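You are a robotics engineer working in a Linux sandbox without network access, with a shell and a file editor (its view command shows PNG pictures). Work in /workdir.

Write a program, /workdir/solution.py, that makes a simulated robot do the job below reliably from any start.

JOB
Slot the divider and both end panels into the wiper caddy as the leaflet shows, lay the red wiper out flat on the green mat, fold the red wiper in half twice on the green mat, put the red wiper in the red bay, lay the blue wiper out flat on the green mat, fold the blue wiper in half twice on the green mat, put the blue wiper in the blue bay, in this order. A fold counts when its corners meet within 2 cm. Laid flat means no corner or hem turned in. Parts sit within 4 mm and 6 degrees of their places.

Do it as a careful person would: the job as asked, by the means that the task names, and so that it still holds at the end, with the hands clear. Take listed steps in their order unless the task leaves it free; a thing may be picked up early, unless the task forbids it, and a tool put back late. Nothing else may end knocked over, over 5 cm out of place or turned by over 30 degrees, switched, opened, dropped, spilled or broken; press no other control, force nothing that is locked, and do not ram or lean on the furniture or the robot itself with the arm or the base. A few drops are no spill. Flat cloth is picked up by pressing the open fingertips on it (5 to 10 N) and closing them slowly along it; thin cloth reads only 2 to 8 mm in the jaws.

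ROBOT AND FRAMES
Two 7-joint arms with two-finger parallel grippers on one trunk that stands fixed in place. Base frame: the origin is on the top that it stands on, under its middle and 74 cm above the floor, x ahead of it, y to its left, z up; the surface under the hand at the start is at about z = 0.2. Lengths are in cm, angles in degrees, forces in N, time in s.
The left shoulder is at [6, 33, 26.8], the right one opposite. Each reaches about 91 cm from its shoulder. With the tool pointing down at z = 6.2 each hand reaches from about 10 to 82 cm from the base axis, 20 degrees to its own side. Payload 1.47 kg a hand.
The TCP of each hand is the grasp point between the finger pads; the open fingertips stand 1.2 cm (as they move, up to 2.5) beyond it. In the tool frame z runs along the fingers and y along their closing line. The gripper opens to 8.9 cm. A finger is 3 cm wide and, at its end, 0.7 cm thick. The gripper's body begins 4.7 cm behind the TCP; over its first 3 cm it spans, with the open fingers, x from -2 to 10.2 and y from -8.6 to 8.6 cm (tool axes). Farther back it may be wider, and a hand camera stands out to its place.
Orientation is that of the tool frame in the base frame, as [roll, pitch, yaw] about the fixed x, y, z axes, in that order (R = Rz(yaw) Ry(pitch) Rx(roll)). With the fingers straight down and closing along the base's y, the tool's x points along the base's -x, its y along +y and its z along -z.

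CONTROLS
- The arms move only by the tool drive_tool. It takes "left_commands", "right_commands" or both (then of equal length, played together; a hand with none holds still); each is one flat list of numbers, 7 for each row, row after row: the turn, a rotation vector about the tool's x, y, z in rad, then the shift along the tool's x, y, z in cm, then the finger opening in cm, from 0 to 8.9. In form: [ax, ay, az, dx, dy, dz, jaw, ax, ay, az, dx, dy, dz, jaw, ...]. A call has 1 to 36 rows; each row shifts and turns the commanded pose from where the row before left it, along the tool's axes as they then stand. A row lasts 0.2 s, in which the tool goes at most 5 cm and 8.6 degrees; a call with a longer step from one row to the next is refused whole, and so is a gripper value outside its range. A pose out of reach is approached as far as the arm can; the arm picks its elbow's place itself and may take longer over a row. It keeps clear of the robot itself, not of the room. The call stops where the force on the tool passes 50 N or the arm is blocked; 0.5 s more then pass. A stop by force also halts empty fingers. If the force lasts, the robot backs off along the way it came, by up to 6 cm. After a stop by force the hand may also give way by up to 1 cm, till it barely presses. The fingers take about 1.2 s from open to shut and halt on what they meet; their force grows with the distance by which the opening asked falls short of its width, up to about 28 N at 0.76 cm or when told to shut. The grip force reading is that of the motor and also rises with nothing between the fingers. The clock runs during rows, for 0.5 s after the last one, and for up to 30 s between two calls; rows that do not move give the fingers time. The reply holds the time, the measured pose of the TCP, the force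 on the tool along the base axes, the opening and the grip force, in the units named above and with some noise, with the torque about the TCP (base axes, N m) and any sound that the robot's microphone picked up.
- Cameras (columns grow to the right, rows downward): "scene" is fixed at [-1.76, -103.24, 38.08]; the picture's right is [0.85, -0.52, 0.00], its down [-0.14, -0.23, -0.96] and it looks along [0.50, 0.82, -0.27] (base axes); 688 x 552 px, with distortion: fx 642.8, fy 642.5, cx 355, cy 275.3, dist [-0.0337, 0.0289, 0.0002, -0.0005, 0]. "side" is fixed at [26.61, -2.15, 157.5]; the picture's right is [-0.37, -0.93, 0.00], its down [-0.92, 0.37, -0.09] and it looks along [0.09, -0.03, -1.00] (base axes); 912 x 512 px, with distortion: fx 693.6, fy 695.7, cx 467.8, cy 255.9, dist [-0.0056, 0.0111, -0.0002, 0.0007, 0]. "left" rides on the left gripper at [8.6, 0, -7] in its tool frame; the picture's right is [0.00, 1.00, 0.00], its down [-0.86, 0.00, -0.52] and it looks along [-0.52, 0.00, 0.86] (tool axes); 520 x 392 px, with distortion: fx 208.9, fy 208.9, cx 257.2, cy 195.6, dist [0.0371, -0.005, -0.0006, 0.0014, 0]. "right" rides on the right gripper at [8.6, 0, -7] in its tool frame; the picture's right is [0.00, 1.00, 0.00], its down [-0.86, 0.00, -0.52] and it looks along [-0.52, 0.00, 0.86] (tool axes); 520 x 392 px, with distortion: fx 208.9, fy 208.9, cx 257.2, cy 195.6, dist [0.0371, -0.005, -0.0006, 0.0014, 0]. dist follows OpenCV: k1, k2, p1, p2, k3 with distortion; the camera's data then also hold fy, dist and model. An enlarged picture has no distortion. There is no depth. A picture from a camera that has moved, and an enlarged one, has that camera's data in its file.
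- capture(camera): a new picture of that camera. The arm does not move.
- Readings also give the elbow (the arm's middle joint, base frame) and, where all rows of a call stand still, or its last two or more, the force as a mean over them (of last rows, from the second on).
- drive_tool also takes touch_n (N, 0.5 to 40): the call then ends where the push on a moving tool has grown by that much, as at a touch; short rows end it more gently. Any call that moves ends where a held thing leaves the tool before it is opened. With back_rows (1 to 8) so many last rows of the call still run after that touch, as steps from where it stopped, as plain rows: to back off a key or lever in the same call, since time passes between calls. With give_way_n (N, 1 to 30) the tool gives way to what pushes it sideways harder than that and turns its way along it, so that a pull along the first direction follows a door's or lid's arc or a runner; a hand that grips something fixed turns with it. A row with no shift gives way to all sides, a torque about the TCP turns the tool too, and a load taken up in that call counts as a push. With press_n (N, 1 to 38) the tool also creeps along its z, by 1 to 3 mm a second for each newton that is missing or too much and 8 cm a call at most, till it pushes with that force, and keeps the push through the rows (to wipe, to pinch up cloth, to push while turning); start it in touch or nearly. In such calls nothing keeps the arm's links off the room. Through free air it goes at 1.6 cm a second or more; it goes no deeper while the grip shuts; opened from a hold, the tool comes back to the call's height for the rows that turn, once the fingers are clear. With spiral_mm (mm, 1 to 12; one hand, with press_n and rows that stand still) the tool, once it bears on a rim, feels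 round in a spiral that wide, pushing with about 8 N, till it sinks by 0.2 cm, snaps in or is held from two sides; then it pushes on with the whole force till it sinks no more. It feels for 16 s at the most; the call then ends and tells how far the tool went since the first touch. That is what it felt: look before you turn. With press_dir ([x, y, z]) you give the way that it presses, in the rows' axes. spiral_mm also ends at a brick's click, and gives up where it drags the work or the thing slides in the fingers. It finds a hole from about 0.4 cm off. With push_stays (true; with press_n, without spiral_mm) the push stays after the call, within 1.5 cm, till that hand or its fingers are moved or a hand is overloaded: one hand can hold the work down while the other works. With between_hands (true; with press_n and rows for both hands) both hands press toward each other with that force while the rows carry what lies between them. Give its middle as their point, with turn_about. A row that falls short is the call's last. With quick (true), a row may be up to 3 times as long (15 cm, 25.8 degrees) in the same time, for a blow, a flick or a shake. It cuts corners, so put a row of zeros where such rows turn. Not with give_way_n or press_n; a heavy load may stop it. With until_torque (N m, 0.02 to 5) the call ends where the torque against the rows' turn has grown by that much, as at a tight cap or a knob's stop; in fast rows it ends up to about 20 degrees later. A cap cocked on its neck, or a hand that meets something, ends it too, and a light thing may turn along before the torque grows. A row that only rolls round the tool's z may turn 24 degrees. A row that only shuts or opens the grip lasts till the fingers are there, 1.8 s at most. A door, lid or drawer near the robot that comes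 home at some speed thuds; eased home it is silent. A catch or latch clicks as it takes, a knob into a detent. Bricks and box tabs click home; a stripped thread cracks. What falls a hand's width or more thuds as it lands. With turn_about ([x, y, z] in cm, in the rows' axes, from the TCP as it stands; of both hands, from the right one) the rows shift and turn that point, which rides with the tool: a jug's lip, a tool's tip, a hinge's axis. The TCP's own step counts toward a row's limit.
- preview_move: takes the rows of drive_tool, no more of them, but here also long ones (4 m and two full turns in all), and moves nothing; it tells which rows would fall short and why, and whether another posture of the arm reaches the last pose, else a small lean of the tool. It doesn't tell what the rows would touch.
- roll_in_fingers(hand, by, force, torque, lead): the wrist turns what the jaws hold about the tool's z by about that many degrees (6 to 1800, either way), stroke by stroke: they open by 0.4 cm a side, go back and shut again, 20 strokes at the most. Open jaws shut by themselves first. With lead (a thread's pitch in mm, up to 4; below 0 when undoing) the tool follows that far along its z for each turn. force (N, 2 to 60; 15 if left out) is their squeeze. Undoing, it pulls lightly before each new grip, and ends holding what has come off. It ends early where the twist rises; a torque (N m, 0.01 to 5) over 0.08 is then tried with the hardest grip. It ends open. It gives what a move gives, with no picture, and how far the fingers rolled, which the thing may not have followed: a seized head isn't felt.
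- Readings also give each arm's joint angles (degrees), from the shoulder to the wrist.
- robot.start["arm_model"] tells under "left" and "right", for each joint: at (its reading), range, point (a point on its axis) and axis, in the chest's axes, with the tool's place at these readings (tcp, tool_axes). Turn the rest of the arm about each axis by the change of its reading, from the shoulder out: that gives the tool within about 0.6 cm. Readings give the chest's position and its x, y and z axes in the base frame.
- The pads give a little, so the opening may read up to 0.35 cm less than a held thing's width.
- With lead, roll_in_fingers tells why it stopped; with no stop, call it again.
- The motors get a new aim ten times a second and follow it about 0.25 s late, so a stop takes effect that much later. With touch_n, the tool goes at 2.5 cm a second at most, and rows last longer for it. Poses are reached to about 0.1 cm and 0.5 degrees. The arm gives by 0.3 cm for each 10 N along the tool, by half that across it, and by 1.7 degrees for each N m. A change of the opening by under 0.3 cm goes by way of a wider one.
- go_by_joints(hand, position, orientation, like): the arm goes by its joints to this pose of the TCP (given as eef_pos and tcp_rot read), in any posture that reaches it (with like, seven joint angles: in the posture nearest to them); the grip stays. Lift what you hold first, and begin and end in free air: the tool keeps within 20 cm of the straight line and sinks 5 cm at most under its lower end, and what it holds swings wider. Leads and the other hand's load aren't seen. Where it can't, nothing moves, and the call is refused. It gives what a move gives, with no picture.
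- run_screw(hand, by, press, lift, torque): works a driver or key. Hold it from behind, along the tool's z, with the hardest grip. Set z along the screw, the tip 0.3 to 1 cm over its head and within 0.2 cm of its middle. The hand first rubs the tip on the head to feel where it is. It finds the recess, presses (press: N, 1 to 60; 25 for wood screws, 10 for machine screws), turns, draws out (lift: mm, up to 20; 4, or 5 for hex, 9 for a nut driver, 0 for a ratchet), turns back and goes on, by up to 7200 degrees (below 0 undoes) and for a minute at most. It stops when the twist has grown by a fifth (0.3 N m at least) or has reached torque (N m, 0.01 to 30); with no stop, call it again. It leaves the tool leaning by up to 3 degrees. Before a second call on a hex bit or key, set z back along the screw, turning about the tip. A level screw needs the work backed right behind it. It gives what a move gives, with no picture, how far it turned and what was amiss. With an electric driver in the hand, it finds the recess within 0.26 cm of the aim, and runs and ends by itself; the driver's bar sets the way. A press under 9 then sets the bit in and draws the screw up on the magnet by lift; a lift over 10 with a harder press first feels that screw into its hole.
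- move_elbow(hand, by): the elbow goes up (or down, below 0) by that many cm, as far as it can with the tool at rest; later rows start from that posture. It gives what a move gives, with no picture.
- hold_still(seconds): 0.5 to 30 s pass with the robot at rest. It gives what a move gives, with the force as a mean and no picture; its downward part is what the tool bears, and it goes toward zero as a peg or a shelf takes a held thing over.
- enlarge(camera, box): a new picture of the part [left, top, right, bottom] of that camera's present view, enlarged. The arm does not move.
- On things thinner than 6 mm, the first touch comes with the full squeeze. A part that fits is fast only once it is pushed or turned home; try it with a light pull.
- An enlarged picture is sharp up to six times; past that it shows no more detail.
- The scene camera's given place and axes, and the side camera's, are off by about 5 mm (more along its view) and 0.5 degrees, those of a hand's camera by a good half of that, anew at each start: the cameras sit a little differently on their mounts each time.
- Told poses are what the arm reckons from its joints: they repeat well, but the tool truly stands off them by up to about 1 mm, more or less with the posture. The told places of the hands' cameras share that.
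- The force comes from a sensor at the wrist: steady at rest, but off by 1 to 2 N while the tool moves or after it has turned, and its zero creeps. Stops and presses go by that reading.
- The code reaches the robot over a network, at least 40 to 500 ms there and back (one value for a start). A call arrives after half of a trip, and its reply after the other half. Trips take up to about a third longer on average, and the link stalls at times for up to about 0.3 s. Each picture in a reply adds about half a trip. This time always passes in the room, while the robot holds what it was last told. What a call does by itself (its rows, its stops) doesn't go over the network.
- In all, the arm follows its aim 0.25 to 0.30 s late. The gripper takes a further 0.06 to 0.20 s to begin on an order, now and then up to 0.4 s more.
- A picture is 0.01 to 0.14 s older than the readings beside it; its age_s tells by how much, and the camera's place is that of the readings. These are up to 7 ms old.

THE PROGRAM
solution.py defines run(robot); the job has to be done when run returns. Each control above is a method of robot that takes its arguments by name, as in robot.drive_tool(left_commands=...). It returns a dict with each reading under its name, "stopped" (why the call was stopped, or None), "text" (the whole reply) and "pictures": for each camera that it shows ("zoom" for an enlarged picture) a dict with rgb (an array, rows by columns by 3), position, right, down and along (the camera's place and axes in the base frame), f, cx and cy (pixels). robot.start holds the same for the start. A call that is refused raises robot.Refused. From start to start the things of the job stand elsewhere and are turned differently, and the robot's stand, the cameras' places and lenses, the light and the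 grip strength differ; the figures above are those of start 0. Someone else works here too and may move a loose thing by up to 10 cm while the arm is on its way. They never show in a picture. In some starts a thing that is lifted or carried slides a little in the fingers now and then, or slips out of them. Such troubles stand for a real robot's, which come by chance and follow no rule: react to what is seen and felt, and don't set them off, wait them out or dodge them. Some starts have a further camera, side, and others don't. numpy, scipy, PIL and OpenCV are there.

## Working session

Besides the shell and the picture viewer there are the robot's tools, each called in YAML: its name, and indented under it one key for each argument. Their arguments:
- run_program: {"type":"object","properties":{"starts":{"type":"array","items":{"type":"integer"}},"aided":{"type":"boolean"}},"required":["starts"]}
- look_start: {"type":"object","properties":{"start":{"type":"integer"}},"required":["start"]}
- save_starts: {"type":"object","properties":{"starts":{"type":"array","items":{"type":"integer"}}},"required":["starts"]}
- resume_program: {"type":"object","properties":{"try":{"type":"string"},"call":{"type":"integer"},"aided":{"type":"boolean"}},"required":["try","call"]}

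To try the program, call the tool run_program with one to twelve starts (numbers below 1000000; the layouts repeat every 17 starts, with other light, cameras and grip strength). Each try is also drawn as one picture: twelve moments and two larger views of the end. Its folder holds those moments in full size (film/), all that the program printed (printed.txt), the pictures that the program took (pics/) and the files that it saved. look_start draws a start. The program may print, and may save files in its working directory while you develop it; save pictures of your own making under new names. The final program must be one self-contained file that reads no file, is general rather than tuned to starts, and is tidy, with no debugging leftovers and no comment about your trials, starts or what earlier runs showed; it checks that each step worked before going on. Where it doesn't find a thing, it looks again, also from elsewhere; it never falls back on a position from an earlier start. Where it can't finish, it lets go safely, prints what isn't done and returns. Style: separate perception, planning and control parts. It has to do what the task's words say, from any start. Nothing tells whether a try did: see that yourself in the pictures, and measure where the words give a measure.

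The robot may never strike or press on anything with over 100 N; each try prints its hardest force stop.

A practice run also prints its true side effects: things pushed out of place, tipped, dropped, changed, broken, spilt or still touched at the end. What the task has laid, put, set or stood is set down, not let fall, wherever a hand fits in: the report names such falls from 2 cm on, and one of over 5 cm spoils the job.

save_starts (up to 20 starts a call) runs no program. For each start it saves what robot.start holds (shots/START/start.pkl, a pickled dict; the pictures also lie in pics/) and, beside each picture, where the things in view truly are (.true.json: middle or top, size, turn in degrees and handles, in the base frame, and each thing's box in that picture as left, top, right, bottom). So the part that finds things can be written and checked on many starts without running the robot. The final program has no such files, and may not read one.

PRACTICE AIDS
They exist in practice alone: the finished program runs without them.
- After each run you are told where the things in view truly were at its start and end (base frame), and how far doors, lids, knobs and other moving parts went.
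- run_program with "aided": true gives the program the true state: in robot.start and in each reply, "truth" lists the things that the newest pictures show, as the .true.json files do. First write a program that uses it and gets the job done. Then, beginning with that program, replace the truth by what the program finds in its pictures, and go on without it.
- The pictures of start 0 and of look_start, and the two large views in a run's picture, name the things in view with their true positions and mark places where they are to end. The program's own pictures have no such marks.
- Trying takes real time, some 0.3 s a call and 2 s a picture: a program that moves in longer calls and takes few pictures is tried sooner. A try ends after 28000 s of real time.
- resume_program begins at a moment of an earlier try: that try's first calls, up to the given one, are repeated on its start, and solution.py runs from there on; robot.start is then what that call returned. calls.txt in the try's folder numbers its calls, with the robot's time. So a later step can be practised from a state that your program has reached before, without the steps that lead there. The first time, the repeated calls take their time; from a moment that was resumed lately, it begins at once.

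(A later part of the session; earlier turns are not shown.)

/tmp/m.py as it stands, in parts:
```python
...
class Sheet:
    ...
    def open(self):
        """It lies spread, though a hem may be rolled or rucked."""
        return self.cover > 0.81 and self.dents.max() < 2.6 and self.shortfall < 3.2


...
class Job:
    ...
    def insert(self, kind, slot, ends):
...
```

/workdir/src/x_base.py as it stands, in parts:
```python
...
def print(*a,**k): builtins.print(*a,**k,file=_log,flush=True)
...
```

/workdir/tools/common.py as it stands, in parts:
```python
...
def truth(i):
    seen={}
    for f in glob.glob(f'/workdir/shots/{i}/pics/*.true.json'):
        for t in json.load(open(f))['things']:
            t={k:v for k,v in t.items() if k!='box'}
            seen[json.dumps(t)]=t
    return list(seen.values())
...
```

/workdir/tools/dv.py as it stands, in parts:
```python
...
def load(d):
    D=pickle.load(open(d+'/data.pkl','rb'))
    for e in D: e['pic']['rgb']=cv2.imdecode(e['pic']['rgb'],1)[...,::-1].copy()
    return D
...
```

```bash
cd /workdir; cat src/c_things.py; sed -n 1,191p src/b_view.py
```

```text
@dataclass
class Mat:
    """The free part of the mat, in a frame at its near left corner: x away from the robot, y to the left."""
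    frame: Frame
    foot: tuple

    def depth(self, y):
        """How far the mat is free before the leaflet's foot."""
        point, direction = self.foot
        return point[0] + (y - point[1]) * direction[0] / direction[1]


def find_mat(views, caddy):
    """The mat's near and left edges and the foot of the leaflet, left of the caddy."""
    xs, ys = np.arange(-32, 26, 0.2), np.arange(CADDY_HALF[1] + 1, 70, 0.2)
    grid = caddy.out(np.stack(np.meshgrid(xs, ys, indexing="ij"), -1))
    points = lift(grid, MAT_TOP)
    green, seen = np.full(grid.shape[:2], -1.0), np.zeros(grid.shape[:2], bool)
    for view in views:
        shown = view.shows(points)
        green = np.where(shown & ~seen, view.sample(view.tint("green"), view.project(points)), green)
        seen |= shown
    level = np.percentile(green[40:190, 20:190], 70)
    if level < TINT_LEAST["green"]:
        raise Trouble("the green mat is not in sight")
    parts, count = ndimage.label(ndimage.binary_opening(green > 0.55 * level, iterations=3))
    mat = np.isin(parts, 1 + np.flatnonzero(np.bincount(parts[40:230, 20:190].ravel(), minlength=count + 1)[1:] > 400))
    inside = ndimage.binary_erosion(seen, iterations=3)

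    def border(cells):
        cells = [cell for cell in cells if mat[cell] and inside[cell]]
        if len(cells) < 25:
            raise Trouble("an edge of the green mat is not in sight")
        found = np.array([grid[cell] for cell in cells])
        lines = [(a, unit(b - a)) for a, b in itertools.combinations(found[::max(1, len(found) // 25)], 2)]
        near = max((np.abs((found - p) @ across(d)) < 0.3 for p, d in lines), key=np.sum)
        return fit_line(found[near])

    columns = np.flatnonzero(mat.sum(0) > 60)[15:-15]
    rows = np.flatnonzero(mat.sum(1) > 100)[8:-8]
    near = border([(mat[:, j].argmax(), j) for j in columns])
    far = border([(len(xs) - 1 - mat[::-1, j].argmax(), j) for j in columns])
    left = border([(i, len(ys) - 1 - mat[i, ::-1].argmax()) for i in rows])
    if abs(near[1] @ left[1]) > 0.04 or abs(near[1] @ across(far[1])) > 0.25:
        raise Trouble("the edges of the green mat do not fit together")
    frame = Frame(crossing(near, left), caddy.angle + wrap(heading(near[1]) - 90 - caddy.angle, 180))
    return Mat(frame, (frame.into(far[0]), far[1] @ frame.axes.T))


# ---------------------------------------------------------------- perception: panels

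@dataclass
class Panel:
    kind: str
    frame: Frame
    floor: float = MAT_TOP
    score: float = 0.0

    @property
    def top(self):
        return self.floor + PANEL_HEIGHT[self.kind]

    def ridge(self):
        """Points along its upper edge."""
        return lift(self.frame.out([[u, 0.0] for u in np.linspace(-PANEL_HALF, PANEL_HALF, 25)]), self.top)

    def distance(self, other):
        return norm(self.ridge()[:, None, :2] - other.ridge()[:, :2]).min()


def panel_edges(kind):
    """Points on a panel's edges, with the edges' directions and numbers, in the panel's own frame."""
    (a, b), height, sole = FOOT_HALF, PANEL_HEIGHT[kind], 0.25
    lines = [((-a, b, sole), (a, b, sole), 20), ((-a, -b, sole), (a, -b, sole), 20),
             ((-8.3, 0, height), (8.3, 0, height), 20),
             ((a, -b, sole), (a, b, sole), 6), ((-a, -b, sole), (-a, b, sole), 6),
             ((PANEL_HALF, 0, 0.8), (PANEL_HALF, 0, height - 0.6), 6),
             ((-PANEL_HALF, 0, 0.8), (-PANEL_HALF, 0, height - 0.6), 6)]
    points, directions, numbers = [], [], []
    for k, (start, end, count) in enumerate(lines):
        start, end = np.array(start, float), np.array(end, float)
        points += [start + (end - start) * (i + 0.5) / count for i in range(count)]
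        directions += [unit(end - start)] * count
        numbers += [k] * count
    return np.array(points), np.array(directions), np.array(numbers)


class EdgeMap:
    """How strongly a picture changes across each direction."""

    def __init__(self, view, blur):
        self.view = view
        image = np.log(cv2.GaussianBlur(view.rgb, (0, 0), 0.7) + 25)
        image = np.dstack([image.mean(-1), 2.0 * (image[..., 1] - (image[..., 0] + image[..., 2]) / 2)])
        gx, gy = (cv2.Sobel(image, cv2.CV_32F, *order, scale=0.125) for order in ((1, 0), (0, 1)))
        xx, xy, yy = (gx * gx).sum(-1), (gx * gy).sum(-1), (gy * gy).sum(-1)
        weight = 1 / (xx + yy + 0.04 ** 2)
        self.field = cv2.GaussianBlur(np.dstack([(yy - xx) * weight, -2 * xy * weight]), (0, 0), blur)

    def support(self, points, directions):
        """From -1 to 1: whether the picture has an edge at these points that runs in these directions."""
        pixels = self.view.project(points)
        d = unit(self.view.project(points + 0.3 * directions) - pixels)
        f = self.view.sample(self.field, pixels)
        return f[..., 0] * (d[..., 0] ** 2 - d[..., 1] ** 2) + f[..., 1] * 2 * d[..., 0] * d[..., 1]


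def panel_scores(maps, kind, places, floor):
    """How well a panel at each [x, y, angle] explains the pictures' edges."""
    local, local_directions, numbers = panel_edges(kind)
    u = along(places[:, 2])[:, None]

    def turned(v):
        return lift(v[:, :1] * u + v[:, 1:2] * across(u), v[:, 2])

    points, directions = turned(local) + lift(places[:, None, :2], floor), turned(local_directions)
    member = np.float32(numbers[:, None] == np.arange(7))
    total, count = 0.0, 0.0
    for edges in maps:
        view = edges.view
        side = ((view.eye[:2] - places[:, :2]) * across(u[:, 0])).sum(-1)[:, None]
        hidden = ((side * local[:, 1] < 0)
                  & (np.abs(side) * PANEL_HEIGHT[kind] > np.abs(local[:, 1]) * (view.eye[2] - PANEL_HEIGHT[kind])))
        weight = view.shows(points) & ~hidden
        total = total + (edges.support(points, directions) * weight) @ member
        count = count + np.float32(weight) @ member
    edge = total / (count + 0.15 * member.sum(0))
    foot = (total[:, 0] + total[:, 1]) / (count[:, 0] + count[:, 1] + 6)
    long_edges = np.minimum(foot, edge[:, 2]) + (foot + edge[:, 2]) / 2
    return (long_edges + 0.8 * edge[:, 3:5].mean(1) + 0.4 * edge[:, 5:].mean(1)) / 3.2


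def refine_panel(maps, kind, place, floor, reach):
    """The best fitting place near a guess, by a search that narrows."""
    steps = np.array(list(itertools.product((-1, -0.5, 0, 0.5, 1), repeat=3)))
    for scale in reach:
        u = along(place[2])
        shift = steps[:, :1] * 1.5 * u + steps[:, 1:2] * 0.7 * across(u)
        places = place + scale * np.concatenate([shift, steps[:, 2:] * 5], 1)
        scores = panel_scores(maps, kind, places, floor)
        place = places[scores.argmax()]
    return Panel(kind, Frame(place[:2], place[2]), floor, float(scores.max()))


def measure_panel(view, panel):
    """A panel's exact place from a close picture, given roughly where it is."""
    for blur, reach in ((2.0, (0.7,)), (0.8, (0.35, 0.15, 0.06))):
        place = np.append(panel.frame.origin, panel.frame.angle)
        panel = refine_panel([EdgeMap(view, blur)], panel.kind, place, panel.floor, reach)
    return panel


def panel_guesses(view, kind, floor):
    """Places of a panel of which a straight stretch in the picture would be the top or a foot's edge."""
    grey = np.uint8(np.clip(100 * np.log(view.rgb[..., [0, 2]].mean(-1) / 25 + 1), 0, 255))
    segments = cv2.createLineSegmentDetector().detect(grey)[0]
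    guesses = [np.zeros((0, 3))]
    if segments is not None:
        for z, offsets in ((floor + PANEL_HEIGHT[kind], (0.0,)), (floor + 0.25, (-FOOT_HALF[1], FOOT_HALF[1]))):
            for a, b in view.ground(segments.reshape(-1, 2), z).reshape(-1, 2, 2):
                length, u = norm(b - a), unit(b - a)
                if 5 < length < 20:
                    slack = max(0.5, PANEL_HALF - length / 2)
                    for shift, offset in itertools.product(np.linspace(-slack, slack, 1 + 2 * int(slack + 0.5)), offsets):
                        guesses.append([[*((a + b) / 2 + shift * u + offset * across(u)), heading(u)]])
    return np.concatenate(guesses)


def find_panels(views, allowed):
    """The standing panels in the pictures, best first; `allowed` tells where one may stand."""
    coarse, fine = [EdgeMap(view, 1.3) for view in views], [EdgeMap(view, 0.7) for view in views]
    found = []
    for kind in PANEL_HEIGHT:
        places = np.concatenate([panel_guesses(view, kind, MAT_TOP) for view in views])
        places = places[allowed(places[:, :2])]
        scores = panel_scores(coarse, kind, places, MAT_TOP) if len(places) else np.zeros(0)
        for _ in range(min(8, len(places))):
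            best = places[scores.argmax()]
            offset = Frame(best[:2], best[2]).into(places[:, :2])
            scores[(np.abs(offset) < [4, 0.7]).all(1) & (np.abs(wrap(places[:, 2] - best[2], 180)) < 8)] = -9
            panel = refine_panel(coarse, kind, best, MAT_TOP, (1.0,))
            found.append(refine_panel(fine, kind, np.append(panel.frame.origin, panel.frame.angle), MAT_TOP, (0.5, 0.2)))
    kept = []
    for panel in sorted(found, key=lambda p: -p.score):
        spine = panel.frame.out([[u, 0] for u in range(-7, 8)])
        if panel.score > 0.3 and not any((np.abs(k.frame.into(spine)) < [8.0, 2.3]).all(1).any() for k in kept):
            kept.append(panel)
    return kept


# ---------------------------------------------------------------- perception: pictures

class View:
    """One picture with its camera, corrected by the camera's mounting error."""

    def __init__(self, picture, hand=None, error=None):
        self.picture, self.hand = picture, hand
        self.rgb = np.asarray(picture["rgb"], np.float32)
        self.focal = np.array([picture["f"], picture.get("fy", picture["f"])], float)
        self.centre = np.array([picture["cx"], picture["cy"]], float)
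        self.lens = np.array(picture.get("dist", [0.0] * 5), float)
        self.correct(np.zeros(6) if error is None else error)

    def correct(self, error):
        told = np.array([self.picture[k] for k in ("right", "down", "along")], float)
        told = Rotation.from_matrix(told).as_matrix()
        self.axes = Rotation.from_rotvec(error[3:], degrees=True).as_matrix() @ told
        self.eye = np.array(self.picture["position"], float) + error[:3] @ told

    def project(self, points):
        c = (points - self.eye) @ self.axes.T
        depth = np.maximum(c[..., 2], 1e-3)
        x, y = np.clip(c[..., 0] / depth, -1.8, 1.8), np.clip(c[..., 1] / depth, -1.8, 1.8)
        k1, k2, p1, p2, k3 = self.lens
        r = x * x + y * y
        gain = 1 + r * (k1 + r * (k2 + r * k3))
        bent = np.stack([x * gain + 2 * p1 * x * y + p2 * (r + 2 * x * x),
                         y * gain + p1 * (r + 2 * y * y) + 2 * p2 * x * y], -1)
        return bent * self.focal + self.centre

    def rays(self, pixels):
        """Pixels as directions in the camera's own axes, at depth 1."""
        matrix = np.array([[self.focal[0], 0, self.centre[0]], [0, self.focal[1], self.centre[1]], [0, 0, 1]])
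        flat = cv2.undistortPoints(np.asarray(pixels, float).reshape(-1, 1, 2), matrix, self.lens)
        return lift(flat.reshape(-1, 2), 1.0)

    def hit(self, rays, z):
        d = rays @ self.axes
        return self.eye[:2] + d[:, :2] * ((z - self.eye[2]) / np.minimum(d[:, 2], -0.05))[:, None]

    def ground(self, pixels, z):
        return self.hit(self.rays(pixels), z)

    def sample(self, image, pixels):
        flat = np.float32(pixels).reshape(-1, 2)
        padded = np.concatenate([flat, np.zeros((-len(flat) % 512, 2), np.float32)]).reshape(-1, 512, 2)
        values = cv2.remap(image, padded, None, cv2.INTER_LINEAR, borderMode=cv2.BORDER_REPLICATE)
        values = values.reshape(-1, *image.shape[2:])[:len(flat)]
        return values.reshape(*pixels.shape[:-1], *image.shape[2:])

    def shows(self, points, margin=2):
        """Which points are in the picture and not behind the open fingers."""
        uv = self.project(points)
        rows, columns = self.rgb.shape[:2]
        c = (points - self.eye) @ self.axes.T
        x, y = np.abs(c[..., 0]) / np.maximum(c[..., 2], 1e-3), c[..., 1] / np.maximum(c[..., 2], 1e-3)
        free = (y < 0.12) | ((y < 0.7) & (x < 0.36)) | ((y < 0.5) & (x > 0.6 + y))
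        return ((uv.min(-1) >= margin) & (uv[..., 0] < columns - margin) & (uv[..., 1] < rows - margin)
                & (free | (self.hand is None)))

    def box_round(self, outline, margin=14):
        """The part of the picture that holds an outline, shaped like the whole."""
        pixels, size = self.project(lift(outline.points, 0.5)), np.array(self.rgb.shape[1::-1], float)
        half = size * min(0.5, ((np.ptp(pixels, axis=0) / 2 + margin) / size).max())
        middle = np.clip((pixels.min(0) + pixels.max(0)) / 2, half, size - half)
        return [int(v) for v in (*(middle - half), *(middle + half))]

    def tint(self, colour):
        """How much each pixel leans to a colour, whatever its brightness."""
        smooth = cv2.GaussianBlur(self.rgb, (0, 0), 0.8)
        r, g, b = np.moveaxis(smooth, -1, 0)
        lead = {"red": r - np.maximum(g, b), "blue": b - np.maximum(r, g) / 2 - r / 2,
                "green": g - np.maximum(r, b) / 2 - r / 2}[colour]
        return lead / (r + g + b + 30)


def is_usable(picture):
    grey = np.asarray(picture["rgb"]).min(-1)
    return 10 < np.median(grey) < 215


def blobs(mask, least):
    found, _ = cv2.findContours(np.uint8(mask), cv2.RETR_EXTERNAL, cv2.CHAIN_APPROX_NONE)
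    return [c[:, 0].astype(float) for c in found if cv2.contourArea(c) >= least]


def area_of(outline):
    return abs(cv2.contourArea(np.float32(outline)))


def step_offsets(profiles, offsets):
    """Where each profile falls most steeply, and by how much."""
    fall = ndimage.gaussian_filter1d(-np.gradient(profiles, axis=1), 1.0, axis=1)
    k = np.clip(fall.argmax(1), 1, len(offsets) - 2)
    rows = np.arange(len(k))
    a, b, c = fall[rows, k - 1], fall[rows, k], fall[rows, k + 1]
    shift = np.clip(0.5 * (a - c) / np.minimum(a - 2 * b + c, -1e-9), -1, 1)
    return offsets[k] + shift * (offsets[1] - offsets[0]), b


# ---------------------------------------------------------------- perception: caddy, mat, leaflet

TINT_LEAST = {"red": 0.11, "blue": 0.075, "green": 0.035}


def label_sightings(view, colour):
    """Middle, area and turn of each patch of a colour that has the shape of a bay label."""
    found = []
    for blob in blobs(view.tint(colour) > TINT_LEAST[colour], 150):
        hull = cv2.convexHull(np.float32(view.ground(blob, CADDY_FLOOR)))[:, 0]
        middle, size, turn = cv2.minAreaRect(hull)
        if 7 < min(size) and max(size) < 15.5 and area_of(hull) > 0.8 * size[0] * size[1]:
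            found.append((np.array(middle), size[0] * size[1], turn))
    return found


def find_caddy(view):
    """The caddy's frame (x from the red to the blue bay) from its two labels, or None."""
    pairs = [(abs(norm(blue - red) - SLOT_PITCH) - (a + b) / 100, red, blue)
             for (red, a, _), (blue, b, _) in itertools.product(*(label_sightings(view, c) for c in BAY_AT))
             if abs(norm(blue - red) - SLOT_PITCH) < 2.5]
    if not pairs:
        return None
    _, red, blue = min(pairs, key=lambda pair: pair[0])
    return Frame((red + blue) / 2, float(heading(blue - red)))


def follow_caddy(view, caddy, colour):
    """The caddy's frame from one label, given where it stood before."""
    expected = caddy.out([BAY_AT[colour], 0.0])
    middle, _, turn = min(label_sightings(view, colour), key=lambda seen: norm(seen[0] - expected),
                          default=(None, 0, 0))
    if middle is None or norm(middle - expected) > 14:
        raise Trouble(f"the label of the {colour} bay is not in sight")
    if norm(middle - expected) > 1.0:
        angle = caddy.angle + wrap(turn - caddy.angle, 90)
        caddy = Frame(middle - BAY_AT[colour] * along(angle), angle)
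    return caddy


def label_edges(view, caddy, reach, colours):
    """Rays to the labels' edges: (rays, axis of the caddy, where the edge lies on that axis)."""
    offsets = np.linspace(-reach, reach, 31)
    edges = []
    for colour in colours:
        tint, middle = view.tint(colour) * (view.rgb.sum(-1) + 30), np.array([BAY_AT[colour], 0.0])
        for axis, sign in itertools.product((0, 1), (-1, 1)):
            outward, lengthwise = np.eye(2)[axis] * sign, np.eye(2)[1 - axis]
            stations = np.linspace(-0.8, 0.8, 12)[:, None] * LABEL_HALF * lengthwise
            stations = stations + middle + outward * LABEL_HALF
            points = lift(caddy.out(stations[:, None] + offsets[:, None] * outward), CADDY_FLOOR)
            shift, strength = step_offsets(view.sample(tint, view.project(points)), offsets)
            found = lift(caddy.out(stations + shift[:, None] * outward), CADDY_FLOOR)
            sight = view.eye + (found - view.eye) * (view.eye[2] - CADDY_RIM) / (view.eye[2] - CADDY_FLOOR)
            clear = np.abs(caddy.into(sight[:, :2])[:, 1]) < CADDY_HALF[1] - 0.8
            good = view.shows(points).all(1) & clear & (strength > 0.4 * strength.max()) & (strength > 1)
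            if good.sum() >= 4:
                edges.append((view.rays(view.project(found[good])), axis, stations[0, axis]))
    return edges


def fit_caddy(views, caddy, colours=tuple(BAY_AT), hands=()):
    """Fit the caddy's frame, and the mounting errors of these hands' cameras, to the labels' edges."""
    x = np.concatenate([caddy.origin, [caddy.angle, 0.0], np.zeros(6 * len(hands))])

    def apply(x):
        for view in views:
            if view.hand in hands:
                k = 4 + 6 * hands.index(view.hand)
                view.correct(x[k:k + 6])
        return Frame(x[:2], x[2])

    def misfit(x, edges):
        frame, parts = apply(x), [x[4:] / 0.3, x[3:4] / 0.05, (x[:3] - before) / 3.0]
        for view, found in zip(views, edges):
            scatter = 0.002 * norm(view.eye - lift(caddy.origin, 0))
            for rays, axis, at in found:
                local = frame.into(view.hit(rays, CADDY_FLOOR))[:, axis]
                outward = np.sign(at if axis else abs(at) - SLOT_PITCH / 2) * (1 if axis else np.sign(at))
                parts.append((local - at - outward * x[3]) / scatter)
        return np.concatenate(parts)

    for reach in (1.5, 0.7, 0.5):
        frame, before = apply(x), x[:3]
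        edges = [label_edges(view, frame, reach, colours) for view in views]
        if sum(len(found) for found in edges) < (5 if hands else 3):
            raise Trouble("the caddy's labels are not in sight")
        x = optimize.least_squares(misfit, x, args=(edges,), loss="soft_l1").x
    return apply(x), {hand: x[4 + 6 * k:10 + 6 * k] for k, hand in enumerate(hands)}
```

```bash
cd /workdir; ls runs | tail -30 | tr '\n' ' '; for s in $(ls -d runs/031_*); do grep -H -i -m3 -E "left the tool" $s/log.txt | cut -c1-210; done; sed -n 1,60p runs/031_start5/log.txt | cut -c1-220
```

```text
031_start0 031_start1 031_start10 031_start13 031_start2 031_start3 031_start4 031_start5 031_start6 031_start7 031_start8 031_start9 032_start0 032_start10 032_start11 032_start12 032_start13 032_start14 032_start15 032_start16 032_start3 032_start4 032_start5 032_start8 033_start13 034_start13 035_start13 036_start13 037_start13 038_start13 runs/031_start0/log.txt: 257.5       ! stopped in row 3 (left hand): the held thing left the tool; the commanded pose is now the measured one
runs/031_start0/log.txt: 860.2       ! stopped in row 20 (left hand): the held thing left the tool; the commanded pose is now the measured one
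runs/031_start1/log.txt: 364.8       ! stopped in row 3 (left hand): the held thing left the tool; the commanded pose is now the measured one
runs/031_start1/log.txt:1316.8       ! stopped in row 3 (left hand): the held thing left the tool; the commanded pose is now the measured one
runs/031_start13/log.txt: 496.2       ! stopped in row 3 (right hand): the held thing left the tool; the commanded pose is now the measured one
runs/031_start3/log.txt:  97.2       ! heard: thud | stopped in row 15 (right hand): the held thing left the tool; the commanded pose is now the measured one
runs/031_start3/log.txt: 100.7   TROUBLE in slot_panel stopped in row 15 (right hand): the held thing left the tool; the commanded pose is now the measured one
runs/031_start3/log.txt: 100.7   TROUBLE in insert stopped in row 15 (right hand): the held thing left the tool; the commanded pose is now the measured one
runs/031_start4/log.txt: 294.4       ! stopped in row 3 (left hand): the held thing left the tool; the commanded pose is now the measured one
runs/031_start4/log.txt:1112.3       ! stopped in row 3 (right hand): the held thing left the tool; the commanded pose is now the measured one
runs/031_start5/log.txt: 130.3       ! stopped in row 9 (right hand): the held thing left the tool; the commanded pose is now the measured one
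runs/031_start5/log.txt: 132.8   TROUBLE in slot_panel stopped in row 9 (right hand): the held thing left the tool; the commanded pose is now the measured one
runs/031_start5/log.txt: 132.8   TROUBLE in insert stopped in row 9 (right hand): the held thing left the tool; the commanded pose is now the measured one
runs/031_start6/log.txt:  87.7       ! stopped in row 8 (right hand): the held thing left the tool; the commanded pose is now the measured one
runs/031_start6/log.txt:  89.9   TROUBLE in slot_panel stopped in row 8 (right hand): the held thing left the tool; the commanded pose is now the measured one
runs/031_start6/log.txt:  89.9   TROUBLE in insert stopped in row 8 (right hand): the held thing left the tool; the commanded pose is now the measured one
runs/031_start8/log.txt:  76.3       ! stopped in row 10 (right hand): the held thing left the tool; the commanded pose is now the measured one
runs/031_start8/log.txt:  78.9   TROUBLE in slot_panel stopped in row 10 (right hand): the held thing left the tool; the commanded pose is now the measured one
runs/031_start8/log.txt:  78.9   TROUBLE in insert stopped in row 10 (right hand): the held thing left the tool; the commanded pose is now the measured one
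runs/031_start9/log.txt:1196.3       ! stopped in row 9 (left hand): the held thing left the tool; the commanded pose is now the measured one
   8.8       joints r [-7.9, -24.0, -0.2, 121.8, -0.1, 82.3, 4.9] 2.9s
  16.1       joints r [3.1, -37.8, 1.2, 131.6, 0.6, 86.1, 104.2] 2.9s
  27.3       joints l [4.7, -25.7, -2.8, 123.2, -1.3, 82.5, -30.3] 3.1s
  35.2   survey [41.54, -30.94] 0.06 {'left': [-0.29, -0.02, -0.29, -0.06, -0.11, -0.08], 'right': [0.08, 0.21, 0.4, -0.01, -0.18, -0.05]}
  35.2 > insert divider 0.0
  41.7       joints l [46.1, -15.4, 2.1, 114.4, 0.3, 80.8, 58.5] 3.0s
  47.5   look_over_mat [21.5, 23.5] 0.1 room 15.5 spot [37.0, 0.9] [('end panel', 0.66, [28.4, -9.8]), ('divider', 0.6, [46.5, -6.3]), ('end panel', 0.58, [37.9, -8.2]), ('divider', 0.34, [54.1, 34.1])]
  55.2       joints r [-36.8, -28.0, -1.7, 125.0, -0.7, 82.9, -53.2] 4.2s
  59.4   plan_transfer right (180, 0, 0.0) pick [46.5, -6.3, 4.7, -92.9] place [41.5, -30.9, 4.1, -89.9]
  60.7       joints r [-44.0, -28.2, 3.8, 125.0, 1.8, 82.9, 42.2] 2.8s
  68.5   inspect #8 right 0.63 err [-0.04, 0.15] 0.3 yaw -93
  70.7       joints r [43.0, -7.6, -1.7, 106.9, -0.1, 80.8, -54.1] 2.6s
  98.6   slot_panel True -0.01
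 105.8   is_seated #9 True score 0.58 off [-0.05, 0.07] 0.1 caddy [41.54, -30.92] 0.1 TRUE ([41.5, -31.0, 3.0], -90.0) ([41.6, -30.9, 3.1], 90.0, 0)
 105.8 > insert end panel 17.8
 107.8       joints r [-16.3, -23.6, 6.7, 121.5, 2.8, 81.8, 97.6] 4.6s
 112.4   plan_transfer right (0, 0, 0.0) pick [37.9, -8.2, 6.7, -242.5] place [59.3, -30.9, 6.1, -269.9]
 118.1   inspect #10 right 0.60 err [0.02, -0.17] -0.2 yaw -242
 120.1       joints r [39.3, -12.4, 4.0, 111.6, 0.9, 80.8, 100.0] 1.7s
 130.3       ! stopped in row 9 (right hand): the held thing left the tool; the commanded pose is now the measured one
 132.8   TROUBLE in slot_panel stopped in row 9 (right hand): the held thing left the tool; the commanded pose is now the measured one
 132.8   TROUBLE in insert stopped in row 9 (right hand): the held thing left the tool; the commanded pose is now the measured one
 132.8 > let_go
 138.5   is_seated #11 False score 0.10 off [-0.89, 0.7] 4.5 caddy [41.53, -30.93] 0.0 TRUE ([41.5, -31.0, 3.0], -90.0) ([37.9, -8.4, 4.5], -63.0, 0)
 138.5 > insert end panel 17.8
 144.1       joints r [47.3, -7.7, 6.0, 107.0, 0.6, 80.6, 59.5] 2.6s
 149.4   look_over_mat [21.3, 23.5] 0.0 room 15.7 spot [37.0, 0.9] [('end panel', 0.73, [28.4, -10.0]), ('end panel', 0.67, [37.9, -8.4])]
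 149.4   plan_transfer right (180, 0, 0.0) pick [37.9, -8.4, 6.7, -243.6] place [59.3, -30.9, 6.1, -270.0]
 154.6   inspect #14 right 0.63 err [-0.07, -0.13] -0.2 yaw -244
 156.6       joints r [33.2, -29.1, 2.1, 125.7, 0.8, 83.2, 100.3] 2.6s
 167.8       ! stopped in row 11 (right hand): the held thing left the tool; the commanded pose is now the measured one
 170.6   TROUBLE in slot_panel stopped in row 11 (right hand): the held thing left the tool; the commanded pose is now the measured one
 170.6   TROUBLE in insert stopped in row 11 (right hand): the held thing left the tool; the commanded pose is now the measured one
 170.6 > let_go
 176.5   is_seated #15 False score 0.08 off [0.44, -0.57] 4.2 caddy [41.52, -30.93] 0.0 TRUE ([41.5, -31.0, 3.0], -90.0) ([32.7, -11.0, 2.5], -62.0, 78)
 176.5 > insert end panel 17.8
 182.1       joints r [46.8, -7.7, 6.3, 107.0, 0.9, 80.6, 59.4] 2.5s
 187.4   look_over_mat [21.3, 23.5] 0.0 room 15.7 spot [37.0, 0.9] [('divider', 0.38, [30.9, -15.2])]
 190.3       joints r [61.8, -16.8, -1.4, 115.8, -0.4, 80.9, -39.5] 2.9s
 197.6       joints r [47.2, -37.1, 2.0, 131.1, 1.2, 85.9, 70.1] 3.0s
 203.7   look_over_mat [21.4, 24.0] -0.6 room 15.8 spot [36.9, 1.1] [('end panel', 0.37, [20.3, -12.1]), ('end panel', 0.35, [27.3, 32.1])]
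 206.4       joints r [74.5, -23.3, -2.7, 121.3, -1.0, 81.8, -54.7] 3.3s
 214.9       joints r [32.6, -16.7, 1.5, 115.6, 0.3, 80.9, 52.9] 2.9s
 220.7   look_over_mat [21.4, 24.0] -0.7 room 15.7 spot [36.8, 1.2] [('divider', 0.36, [28.9, -11.1]), ('divider', 0.32, [53.9, 34.5])]
 223.6       joints r [50.6, -10.4, 2.3, 109.7, 0.5, 80.6, -30.1] 2.5s
 230.3       joints r [57.4, -38.9, 2.1, 132.2, 1.3, 86.6, 79.2] 3.1s
 236.6   look_over_mat [21.4, 24.0] -0.7 room 15.8 spot [36.9, 1.2] [('divider', 0.33, [27.6, 32.1]), ('end panel', 0.31, [32.1, -14.6]), ('end panel', 0.3, [21.5, 37.3])]
 236.6   TROUBLE in insert no standing end panel was found
 236.6 > let_go
 242.8   is_seated #24 False score 0.10 off [-0.86, 0.86] -3.3 caddy [41.53, -30.96] -0.0 TRUE ([41.5, -31.0, 3.0], -90.0) ([32.7, -11.0, 2.5], -62.0, 78)
 242.8 > insert end panel 17.8
 248.5       joints r [51.1, -7.5, 2.4, 106.7, 0.3, 80.8, 60.0] 2.5s
 253.8   look_over_mat [21.3, 23.7] -0.0 room 15.7 spot [37.0, 0.8] [('divider', 0.38, [30.9, -15.1]), ('divider', 0.3, [54.0, 33.8])]
 256.6       joints r [63.9, -16.8, -3.2, 115.8, -0.9, 80.9, -39.0] 2.9s
 264.2       joints r [50.5, -37.1, -0.3, 131.1, -0.2, 86.0, -126.5] 2.7s
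 269.7   look_over_mat [21.1, 23.7] -0.0 room 15.8 spot [36.9, 0.8] [('end panel', 0.36, [27.2, 32.0]), ('end panel', 0.36, [19.9, -9.4])]
 272.4       joints r [54.1, -10.4, -0.9, 109.8, 0.0, 80.6, -55.7] 2.3s
 279.3       joints r [30.7, -16.7, 3.1, 115.7, 0.7, 80.9, 52.7] 2.9s
 285.1   look_over_mat [21.4, 23.7] -0.7 room 15.7 spot [36.8, 1.1] [('divider', 0.36, [28.9, -11.2])]
 287.8       joints r [52.6, -10.3, 0.5, 109.6, 0.0, 80.6, -29.6] 2.5s
```

```bash
cd /workdir; cat src/z_dev.py | cut -c1-260; cat exp/g1.py; cat tools/common.py; python - <<'EOF'
import sys; sys.path.insert(0,'tools')
from common import *
for t in truth(5):
    if 'panel' in t['name'] or 'divider' in t['name']: print(t)
EOF
```

```text
# ---- development harness
import builtins, pickle, time, traceback
np.set_printoptions(precision=2, suppress=True, linewidth=200)
_log = open('log.txt', 'w'); DATA = []; STATE = {}; CALLS = []
def log(*a): builtins.print('%6.1f' % STATE['job'].rig.reply['t'] if 'job' in STATE else '', *a, file=_log, flush=True)
def r1(v): return np.round(np.asarray(v, float), 1).tolist()
def r2(v): return np.round(np.asarray(v, float), 2).tolist()
def true(name):
    T = STATE.get('truth') or []
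    return [t for t in (T['things'] if isinstance(T, dict) else T) if t['name'] == name]
def tc(colour):
    t = true(colour + ' wiper')
    return np.array(t[0]['own_corners']) if t else None
def tcs(colour):
    t = true(colour + ' wiper')
    if not t: return 'unseen'
    C = np.array(t[0]['own_corners']); D = norm(C[:, None] - C)
    return f"TRUE {r1(C)} open {t[0]['lies_open']} top {t[0]['top_z']} sides {r1([D[i, (i + 1) % 4] for i in range(4)])} max {D.max():.1f}"
class Spy:
    def __init__(s, robot): s.r = robot; s.start = robot.start; s.Refused = robot.Refused; s.n = 0
    def __getattr__(s, k):
        def f(**kw):
            try: r = getattr(s.r, k)(**kw)
            except s.Refused as e: log('      REFUSED', k, str(e)[:150]); raise
            if k in ('capture', 'enlarge'):
                STATE['truth'] = r.get('truth'); p = next(iter(r['pictures'].values())); s.n += 1
                rig = STATE['job'].rig
                DATA.append(dict(n=s.n, hand=kw['camera'], tag=STATE.get('tag'), t=rig.reply['t'], at={h: rig.at[h].copy() for h in HANDS}, err=rig.errors.get(kw['camera']), truth=r.get('truth'),
                                 pic={**p, 'rgb': cv2.imencode('.jpg', p['rgb'][..., ::-1], [1, 95, cv2.IMWRITE_JPEG_SAMPLING_FACTOR, cv2.IMWRITE_JPEG_SAMPLING_FACTOR_444])[1]}))
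            elif k == 'preview_move':
                if 'fall short' in r['text']: log('      preview:', r['text'][:120].replace('\n', ' '))
            else:
                if k == 'go_by_joints': log('      joints', kw['hand'][0], r1(r[kw['hand'] + '_joint angles']), f"{r['t'] - STATE['job'].rig.reply['t']:.1f}s")
                if k == 'drive_tool': CALLS.append((STATE.get('tag'), {a: b for a, b in kw.items() if 'commands' not in a}, {a: b for a, b in r.items() if a not in ('pictures', 'truth', 'text')}))
                x = [l for l in r['text'].split('\n') if not l.startswith(('t:', 'left_', 'right_', 'chest', 'left joints', 'right joints', 'truth', 'head pan', 'stops so far')) and 'changed by as much' not in l]
                if x: log('      !', ' | '.join(x)[:220])
            return r
        return f
def traced(cls, name, after=None):
    f = getattr(cls, name)
    def g(self, *a, **k):
        old = STATE.get('tag'); STATE['tag'] = name if cls is Job else old
        if cls is Job and not after: log('>', name, *[x for x in a if isinstance(x, (str, int, float))])
        try: r = f(self, *a, **k)
        except Trouble as e: log('  TROUBLE in', name, e); raise
        finally: STATE['tag'] = old
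        if after: log(' ', name, after(self, a, r))
        return r
    setattr(cls, name, g)
def gaps(colour):
    C = tc(colour)
    if C is None: return 'GAPS ?'
    D = norm(C[:, None] - C); return f"GAPS {r1(sorted(D[np.triu_indices(4, 1)]))}"
def _see(self, a, o):
    s = read_sheet(o); past = STATE.get('past')
    DATA[-1].update(outline=o.points, colour=a[0], trail=past and past.trail, stage=STATE.get('stage'), end=STATE.get('end'))
    return (f"#{DATA[-1]['n']} {DATA[-1]['hand'][0]} cover {s.cover:.3f} fault {s.fault:.1f} dent {r1(s.dents)} ruck {r2(s.rucks)} size {r1(s.size)} mat {self.table.on_mat(o):.2f}\n         {tcs(a[0])}")
def _ins(self, a, p):
    T = true('caddy ' + p.kind)
    if not T: return f'{p.score:.2f}'
    k = min(T, key=lambda t: norm(np.array(t['centre'][:2]) - p.frame.origin))
    return f"#{DATA[-1]['n']} {a[0]} {p.score:.2f} err {r2(Frame(np.array(k['centre'][:2]), k['yaw']).into(p.frame.origin))} {wrap(p.frame.angle - k['yaw'], 180):.1f} yaw {a[2]:.0f}"
traced(Job, 'survey', lambda s, a, r: f"{r2(s.table.caddy.origin)} {s.table.caddy.angle:.2f} {({h: r2(e) for h, e in s.rig.errors.items()})}")
traced(Job, 'look_over_mat', lambda s, a, r: f"{r1(s.table.mat.frame.origin)} {s.table.mat.frame.angle:.1f} room {s.table.spot()[1]:.1f} spot {r1(s.table.spot()[0].origin)} {[(p.kind, r2(p.score), r1(p.frame.origin)) for p in s.loose]}")
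traced(Job, 'see_wiper', _see); traced(Job, 'inspect', _ins)
traced(Job, 'plan_transfer', lambda s, a, r: r and f"{r[0]} {r[1]} pick {r1(r[2][:4])} place {r1(r[3][-1][:4])}")
_mp = measure_panel
def measure_panel(view, panel):
    r = STATE['mp'] = _mp(view, panel); return r
def _seated(s, a, r):
    g = seated(s.table, *a); m = STATE['mp']; T = true('caddy ' + a[0]); C = true('wiper caddy')
    k = min(T, key=lambda t: norm(np.array(t['centre'][:2]) - g.frame.origin)) if T else None
    return f"#{DATA[-1]['n']} {r} score {m.score:.2f} off {r2(m.frame.origin - g.frame.origin)} {m.frame.angle - g.frame.angle:.1f} caddy {r2(s.table.caddy.origin)} {s.table.caddy.angle:.1f} TRUE {C and (C[0]['centre'], C[0]['yaw'])} {k and (k['centre'], k['ya
traced(Job, 'is_seated', _seated)
traced(Rig, 'slot_panel', lambda s, a, r: f"{r} {r2(s.at[a[0]][2] - a[1][-1][2] - 1)}")
def _off(p):
    C = tc(STATE['colour']); return r1(norm(C[:, :2] - p).min()) if C is not None else '?'
traced(Job, 'landed_corners', lambda s, a, r: f"#{DATA[-1]['n']} {r1([c.point for c in r])} off {[_off(c.point) for c in r]}")
traced(Job, 'choose_fold', lambda s, a, r: f"frame {r1(r[1].origin)} {r[1].angle:.0f} {({h: (p.splay, round(winding(h, r[0].grips()[h]))) for h, p in r[0].pinches.items()})}")
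traced(Job, 'stroke', lambda s, a, r: f"{r} {[(r1(p), r1(d)) for p, d in a[0]]}")
traced(Job, 'bay_content', lambda s, a, r: f"RESULT bay #{DATA[-1]['n']} {r and r1(cv2.minAreaRect(np.float32(r.points))[1])} {r and r1(np.abs(s.table.bay(a[0]).into(r.points)).max(0))} {gaps(a[0])} {tcs(a[0])}")
traced(Job, 'find_caddy_again', lambda s, a, r: f"{r2(s.table.caddy.origin)} {s.table.caddy.angle:.1f}")
def before(cls, name, fn):
    f = getattr(cls, name)
    def g(self, *a, **k): fn(self, *a); return f(self, *a, **k)
    setattr(cls, name, g)
before(Job, 'lay_from_pair', lambda s, c, P, hem, past: log(f"  pair {'H' if hem else 'D'} at {r1([p.place for p in P])} off {[_off(p.place) for p in P]} w {[p.width for p in P]} lays {past.hem_lays}"))
before(Job, 'slide', lambda s, c, sheet, past: STATE.update(past=past))
before(Job, 'flatten', lambda s, c: STATE.update(past=None, colour=c, stage=0, end=None))
before(Job, 'true_up', lambda s, c, end, landed, *a: STATE.update(end=(end.origin, end.angle, landed)))
before(Job, 'fold_once', lambda s, *a: STATE.update(stage=1))
before(Job, 'fold_again', lambda s, *a: STATE.update(stage=2))
before(Job, 'stow', lambda s, *a: STATE.update(stage=3))
before(Job, 'hang', lambda s, hold, frame, most, *a: log('   hang turn', round(hold.turn(frame)), r1(a)))
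_rs = read_stack
def read_stack(outline, landed, frame):
    k = _rs(outline, landed, frame); C = tc(STATE['colour']); t = ''
    if C is not None:
        C = C[norm(C[:, :2] - landed) < 7]; C = C[np.argsort(C[:, 2])]; t = r1(np.c_[(C[:, :2] - landed) @ frame.axes.T, C[:, 2]])
    log(f"  stack{STATE['stage']} spread {k.spread:.1f} upper {r1((k.upper - landed) @ frame.axes.T)} outer {r1((k.outer - landed) @ frame.axes.T)} size {r1(np.ptp(frame.into(outline.points), axis=0))} true {t} {gaps(STATE['colour'])}")
    return k
for _n in ('insert', 'clear_round', 'lay_from_tip', 'flatten', 'fold_once', 'fold_again', 'true_up', 'stow', 'unstow', 'let_go'): traced(Job, _n)
traced(Rig, 'empty_handed', lambda s, a, r: ' '.join(f"{h[0]} {'MISS' if h in r else 'ok'} {s.opening(h):.2f};" for h in a[0]))
traced(Rig, 'tauten', lambda s, a, r: f"{r:.1f} gap {norm(s.at['left'][:2] - s.at['right'][:2]):.1f}")
def peek(label, at=None, half=14):
    job = STATE['job']; rig = job.rig; v = View(rig.robot.start['pictures']['scene']); old = STATE.get('tag'); STATE['tag'] = label
    at = np.mean([rig.at[h][:3] for h in HANDS], 0) - [0, 0, 3] if at is None else np.array(at, float)
    u, w = v.project(at); r = half * v.focal[0] / norm(at - v.eye); u = np.clip(u, r, 687 - r); w = np.clip(w, .8 * r, 551 - .8 * r)
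    rig.robot.enlarge(camera='scene', box=[int(u - r), int(w - .8 * r), int(u + r), int(w + .8 * r)]); STATE['tag'] = old
    log('   peek', label, f"#{DATA[-1]['n']}", tcs(STATE['colour']))
def handpeek(label, h):
    old = STATE.get('tag'); STATE['tag'] = label; STATE['job'].rig.view(h, [150, 140, 370, 306]); STATE['tag'] = old
    log('   peek', label, f"#{DATA[-1]['n']}", tcs(STATE['colour']))
STARTS = {1257.18: 0, 1232.08: 1, 1211.96: 2, 1226.53: 3, 1345.01: 4, 1314.85: 5, 1108.65: 6, 1046.91: 7, 1377.31: 8, 929.67: 9, 1156.95: 10, 1314.57: 11, 1606.28: 12, 1325.99: 13, 1399.92: 14, 1312.35: 15, 1419.73: 16, 1679.01: 17, 1322.64: 18, 1720.66: 19, 1
def start_number(job):
    P = job.rig.robot.start['pictures']; return STARTS.get(round(P['scene']['f'] + P['scene']['position'][0] * 7 + P['left']['f'] * 3, 2), 0)
T0 = time.time()
def late(limit): return time.time() - T0 > limit
_init = Job.__init__
def __init(self, robot): STATE['job'] = self; _init(self, robot)
Job.__init__ = __init
_run = run
def run(robot):
    t0 = time.time()
    try: _run(Spy(robot))
    except Exception: log(traceback.format_exc())
    log('end; real', round(time.time() - t0))
    pickle.dump(DATA, open('data.pkl', 'wb')); pickle.dump(CALLS, open('calls.pkl', 'wb'))
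LIMIT = 3300
def _late(s, *a):
    if late(LIMIT) and STATE.get('stage') == 0: raise TimeoutError
before(Job, 'see_wiper', _late)
def _variant(s, colour):
    global HEMS_SWEEP, CREASE_SWEEP, SECOND_FOLD
    n = start_number(s) + (colour == 'blue')
    if n % 2:
        HEMS_SWEEP, CREASE_SWEEP = ((-0.6, 3.7, 3.2), (1.8, 3.7, 5.0), (3.7, 3.7, 6.0)), ((0.6, 3.9, 0.0), (2.2, 3.9, 0.0), (3.7, 3.7, 0.0))
        SECOND_FOLD = replace(SECOND_FOLD, held=3.4, opening=4.6)
    else:
        HEMS_SWEEP, CREASE_SWEEP = ((-0.6, 4.8, 3.2), (2.4, 4.8, 5.0), (4.8, 4.8, 6.0)), ((0.8, 4.8, 0.0), (2.8, 4.8, 0.0), (4.8, 4.8, 0.0))
        SECOND_FOLD = replace(SECOND_FOLD, held=4.5, opening=5.7)
    log('VARIANT', colour, 'short' if n % 2 else 'long')
before(Job, 'put_away', _variant)
def _lifted(s, colour, hold, frame, width, doubling):
    if STATE['stage'] == 2:
        h = next(iter(hold.pinches)); s.rig.shift(HANDS, z=7.0, speed=2.0); handpeek('lifted', h); C = tc(colour)
        if C is not None:
            C = C[np.argsort(norm(C[:, :2] - s.rig.at[h][:2]))[:2]]
            log('  LIFT', 'hem', r2(s.rig.opening(h)), 'crease', r2(s.rig.opening(OTHER[h])), 'corners', r1(np.c_[hold.frame.into(C[:, :2]), C[:, 2]]), 'gap', r1(norm(C[0] - C[1])))
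before(Job, 'double_over', _lifted)
def _iron(s, outward, width, pull):
    if STATE['stage'] == 2: handpeek('down', next(iter(outward))); log('     ', gaps(STATE['colour']))
before(Rig, 'smooth_out', _iron)
import pickle,json,glob,numpy as np,cv2
def truth(i):
    seen={}
    for f in glob.glob(f'/workdir/shots/{i}/pics/*.true.json'):
        for t in json.load(open(f))['things']:
            t={k:v for k,v in t.items() if k!='box'}
            seen[json.dumps(t)]=t
    return list(seen.values())
def start(i): return pickle.load(open(f'/workdir/shots/{i}/start.pkl','rb'))
def sheet(ims,cols,path,w=None):
    if w: ims=[cv2.resize(m,(w,int(m.shape[0]*w/m.shape[1])),interpolation=cv2.INTER_AREA if w<m.shape[1] else cv2.INTER_CUBIC) for m in ims]
    H=max(m.shape[0] for m in ims);W=max(m.shape[1] for m in ims)
    rows=(len(ims)+cols-1)//cols
    out=np.zeros((rows*H,cols*W,3),np.uint8)
    for k,m in enumerate(ims):
        if m.ndim==2: m=np.dstack([m]*3)
        out[k//cols*H:k//cols*H+m.shape[0],k%cols*W:k%cols*W+m.shape[1]]=m
    cv2.imwrite(path,out[...,::-1])
{'name': 'caddy end panel', 'centre': [28.5, -9.9, 4.5], 'size': [17.8, 2.8, 8.5], 'yaw': 96.0, 'tilt': 0, 'foot_top_z': [0.2, 8.7]}
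{'name': 'caddy divider', 'centre': [46.7, -6.4, 2.7], 'size': [17.8, 2.8, 5.0], 'yaw': 87.0, 'tilt': 0, 'foot_top_z': [0.2, 5.2]}
{'name': 'caddy end panel', 'centre': [38.1, -8.2, 4.5], 'size': [17.8, 2.8, 8.5], 'yaw': -63.0, 'tilt': 0, 'foot_top_z': [0.2, 8.7]}
```

```bash
cd /workdir; python - <<'EOF'
import pickle,numpy as np,glob
for d in sorted(glob.glob('runs/03[012]_*')):
    try: C=pickle.load(open(d+'/calls.pkl','rb')); D=pickle.load(open(d+'/data.pkl','rb'))
    except: continue
    for i,(tag,o,r) in enumerate(C):
        if r['stopped'] and 'left the tool' in r['stopped'] and 'row 3 ' not in r['stopped'] and 'row 2 ' not in r['stopped']:
            h='left' if 'left hand' in r['stopped'] else 'right'; p=C[i-1][2]
            nx=[x for x in D if x['t']>r['t'] and x['truth']][:3]
            T={(t['name'][6:9],tuple(t['centre']),t['yaw'],t.get('tilt')) for x in nx for t in (x['truth']['things'] if isinstance(x['truth'],dict) else x['truth']) if t['name'].startswith('caddy ')} if tag=='insert' else ''
            print(d[5:],tag,r['t'],r['stopped'][:26],'from',np.round(p[h+'_eef_pos'],1),'to',np.round(r[h+'_eef_pos'],1),'grip',p[h+'_grip_force'],p[h+'_opening'],r[h+'_opening'],T)
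EOF
python tools/dv.py 3 600 /workdir/runs/031_start5:15-17
```

```text
031_start0 flatten 864.7 stopped in row 20 (left ha from [20.7 12.   6.8] to [32.3  9.8 23.8] grip 28.0 0.16 0.0 
031_start3 insert 100.7 stopped in row 15 (right h from [46.2 -8.9  6.6] to [ 54.7 -26.4  17. ] grip 24.9 0.2 0.0 {('div', (41.5, -35.9, 3.1), -90.0, 0), ('end', (14.8, -17.3, 4.3), -69.0, 0), ('end', (49.9, -17.3, 4.5), -82.0, 0)}
031_start3 fold_again 649.6 stopped in row 6 (right ha from [39.3 11.9  3.2] to [39.3 11.3  3.1] grip 1.3 1.56 0.7 
031_start5 insert 132.8 stopped in row 9 (right ha from [37.9 -8.3  6.7] to [ 41.5 -12.1  16.9] grip 21.2 0.2 0.0 {('end', (28.5, -9.9, 4.5), 96.0, 0), ('div', (41.6, -30.9, 3.1), 90.0, 0), ('end', (37.9, -8.4, 4.5), -63.0, 0)}
031_start5 insert 170.6 stopped in row 11 (right h from [37.7 -8.4  6.6] to [ 43.9 -15.   16.8] grip 21.6 0.2 0.0 {('end', (32.7, -11.0, 2.5), -62.0, 78), ('div', (41.6, -30.9, 3.1), 90.0, 0), ('end', (22.7, -10.6, 0.9), 96.0, 100)}
031_start6 insert 89.9 stopped in row 8 (right ha from [26.5 11.4  4.7] to [28.1  8.2 14.8] grip 24.5 0.21 0.0 {('end', (39.5, 19.4, 4.5), -97.0, 0), ('div', (26.5, 11.3, 2.7), -61.0, 0), ('end', (9.3, 13.3, 4.4), 1.0, 1)}
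031_start8 insert 78.9 stopped in row 10 (right h from [ 33.  -12.1   4.7] to [ 35.4 -19.   14.9] grip 24.6 0.2 0.0 {('div', (33.0, -12.2, 2.7), -91.0, 0), ('end', (44.5, -19.1, 4.5), 36.0, 0), ('end', (21.2, -15.0, 4.5), -45.0, 0)}
031_start8 flatten 948.4 stopped in row 8 (right ha from [ 41.7 -12.9   2.8] to [ 41.9 -12.8   2.9] grip 1.0 4.16 0.48 
031_start8 flatten 1186.5 stopped in row 6 (right ha from [ 45.1 -11.3   2.8] to [ 45.3 -11.3   3.1] grip 1.0 4.28 1.44 
031_start9 flatten 1201.2 stopped in row 9 (left han from [28.2 -0.2  2.8] to [28.2 -0.3  2.9] grip 1.7 4.24 0.0 
032_start12 flatten 281.4 stopped in row 9 (left han from [20.2 20.2 29.8] to [20.2 22.4 29.8] grip 11.0 0.19 0.0 
032_start14 None 64.2 stopped in row 10 (right h from [ 48.  -15.6   6.7] to [ 40.7 -39.3  16.5] grip 24.5 0.2 0.0 
032_start3 None 101.4 stopped in row 7 (right ha from [ 15.  -17.2   6.7] to [ 22.5 -25.   16.6] grip 25.0 0.2 0.0 
032_start4 None 157.8 stopped in row 7 (right ha from [30.8  1.5  6.7] to [31.5 -7.8 16.4] grip 18.4 0.19 0.0 
032_start5 flatten 341.6 stopped in row 8 (left han from [47.4  8.4  2.6] to [47.5  8.4  2.9] grip 2.4 5.68 0.6 
032_start8 let_go 141.0 stopped in row 23 (right h from [ 51.5 -55.8  31.9] to [38.4 -5.1 32.1] grip 24.9 0.2 0.0 
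3
```

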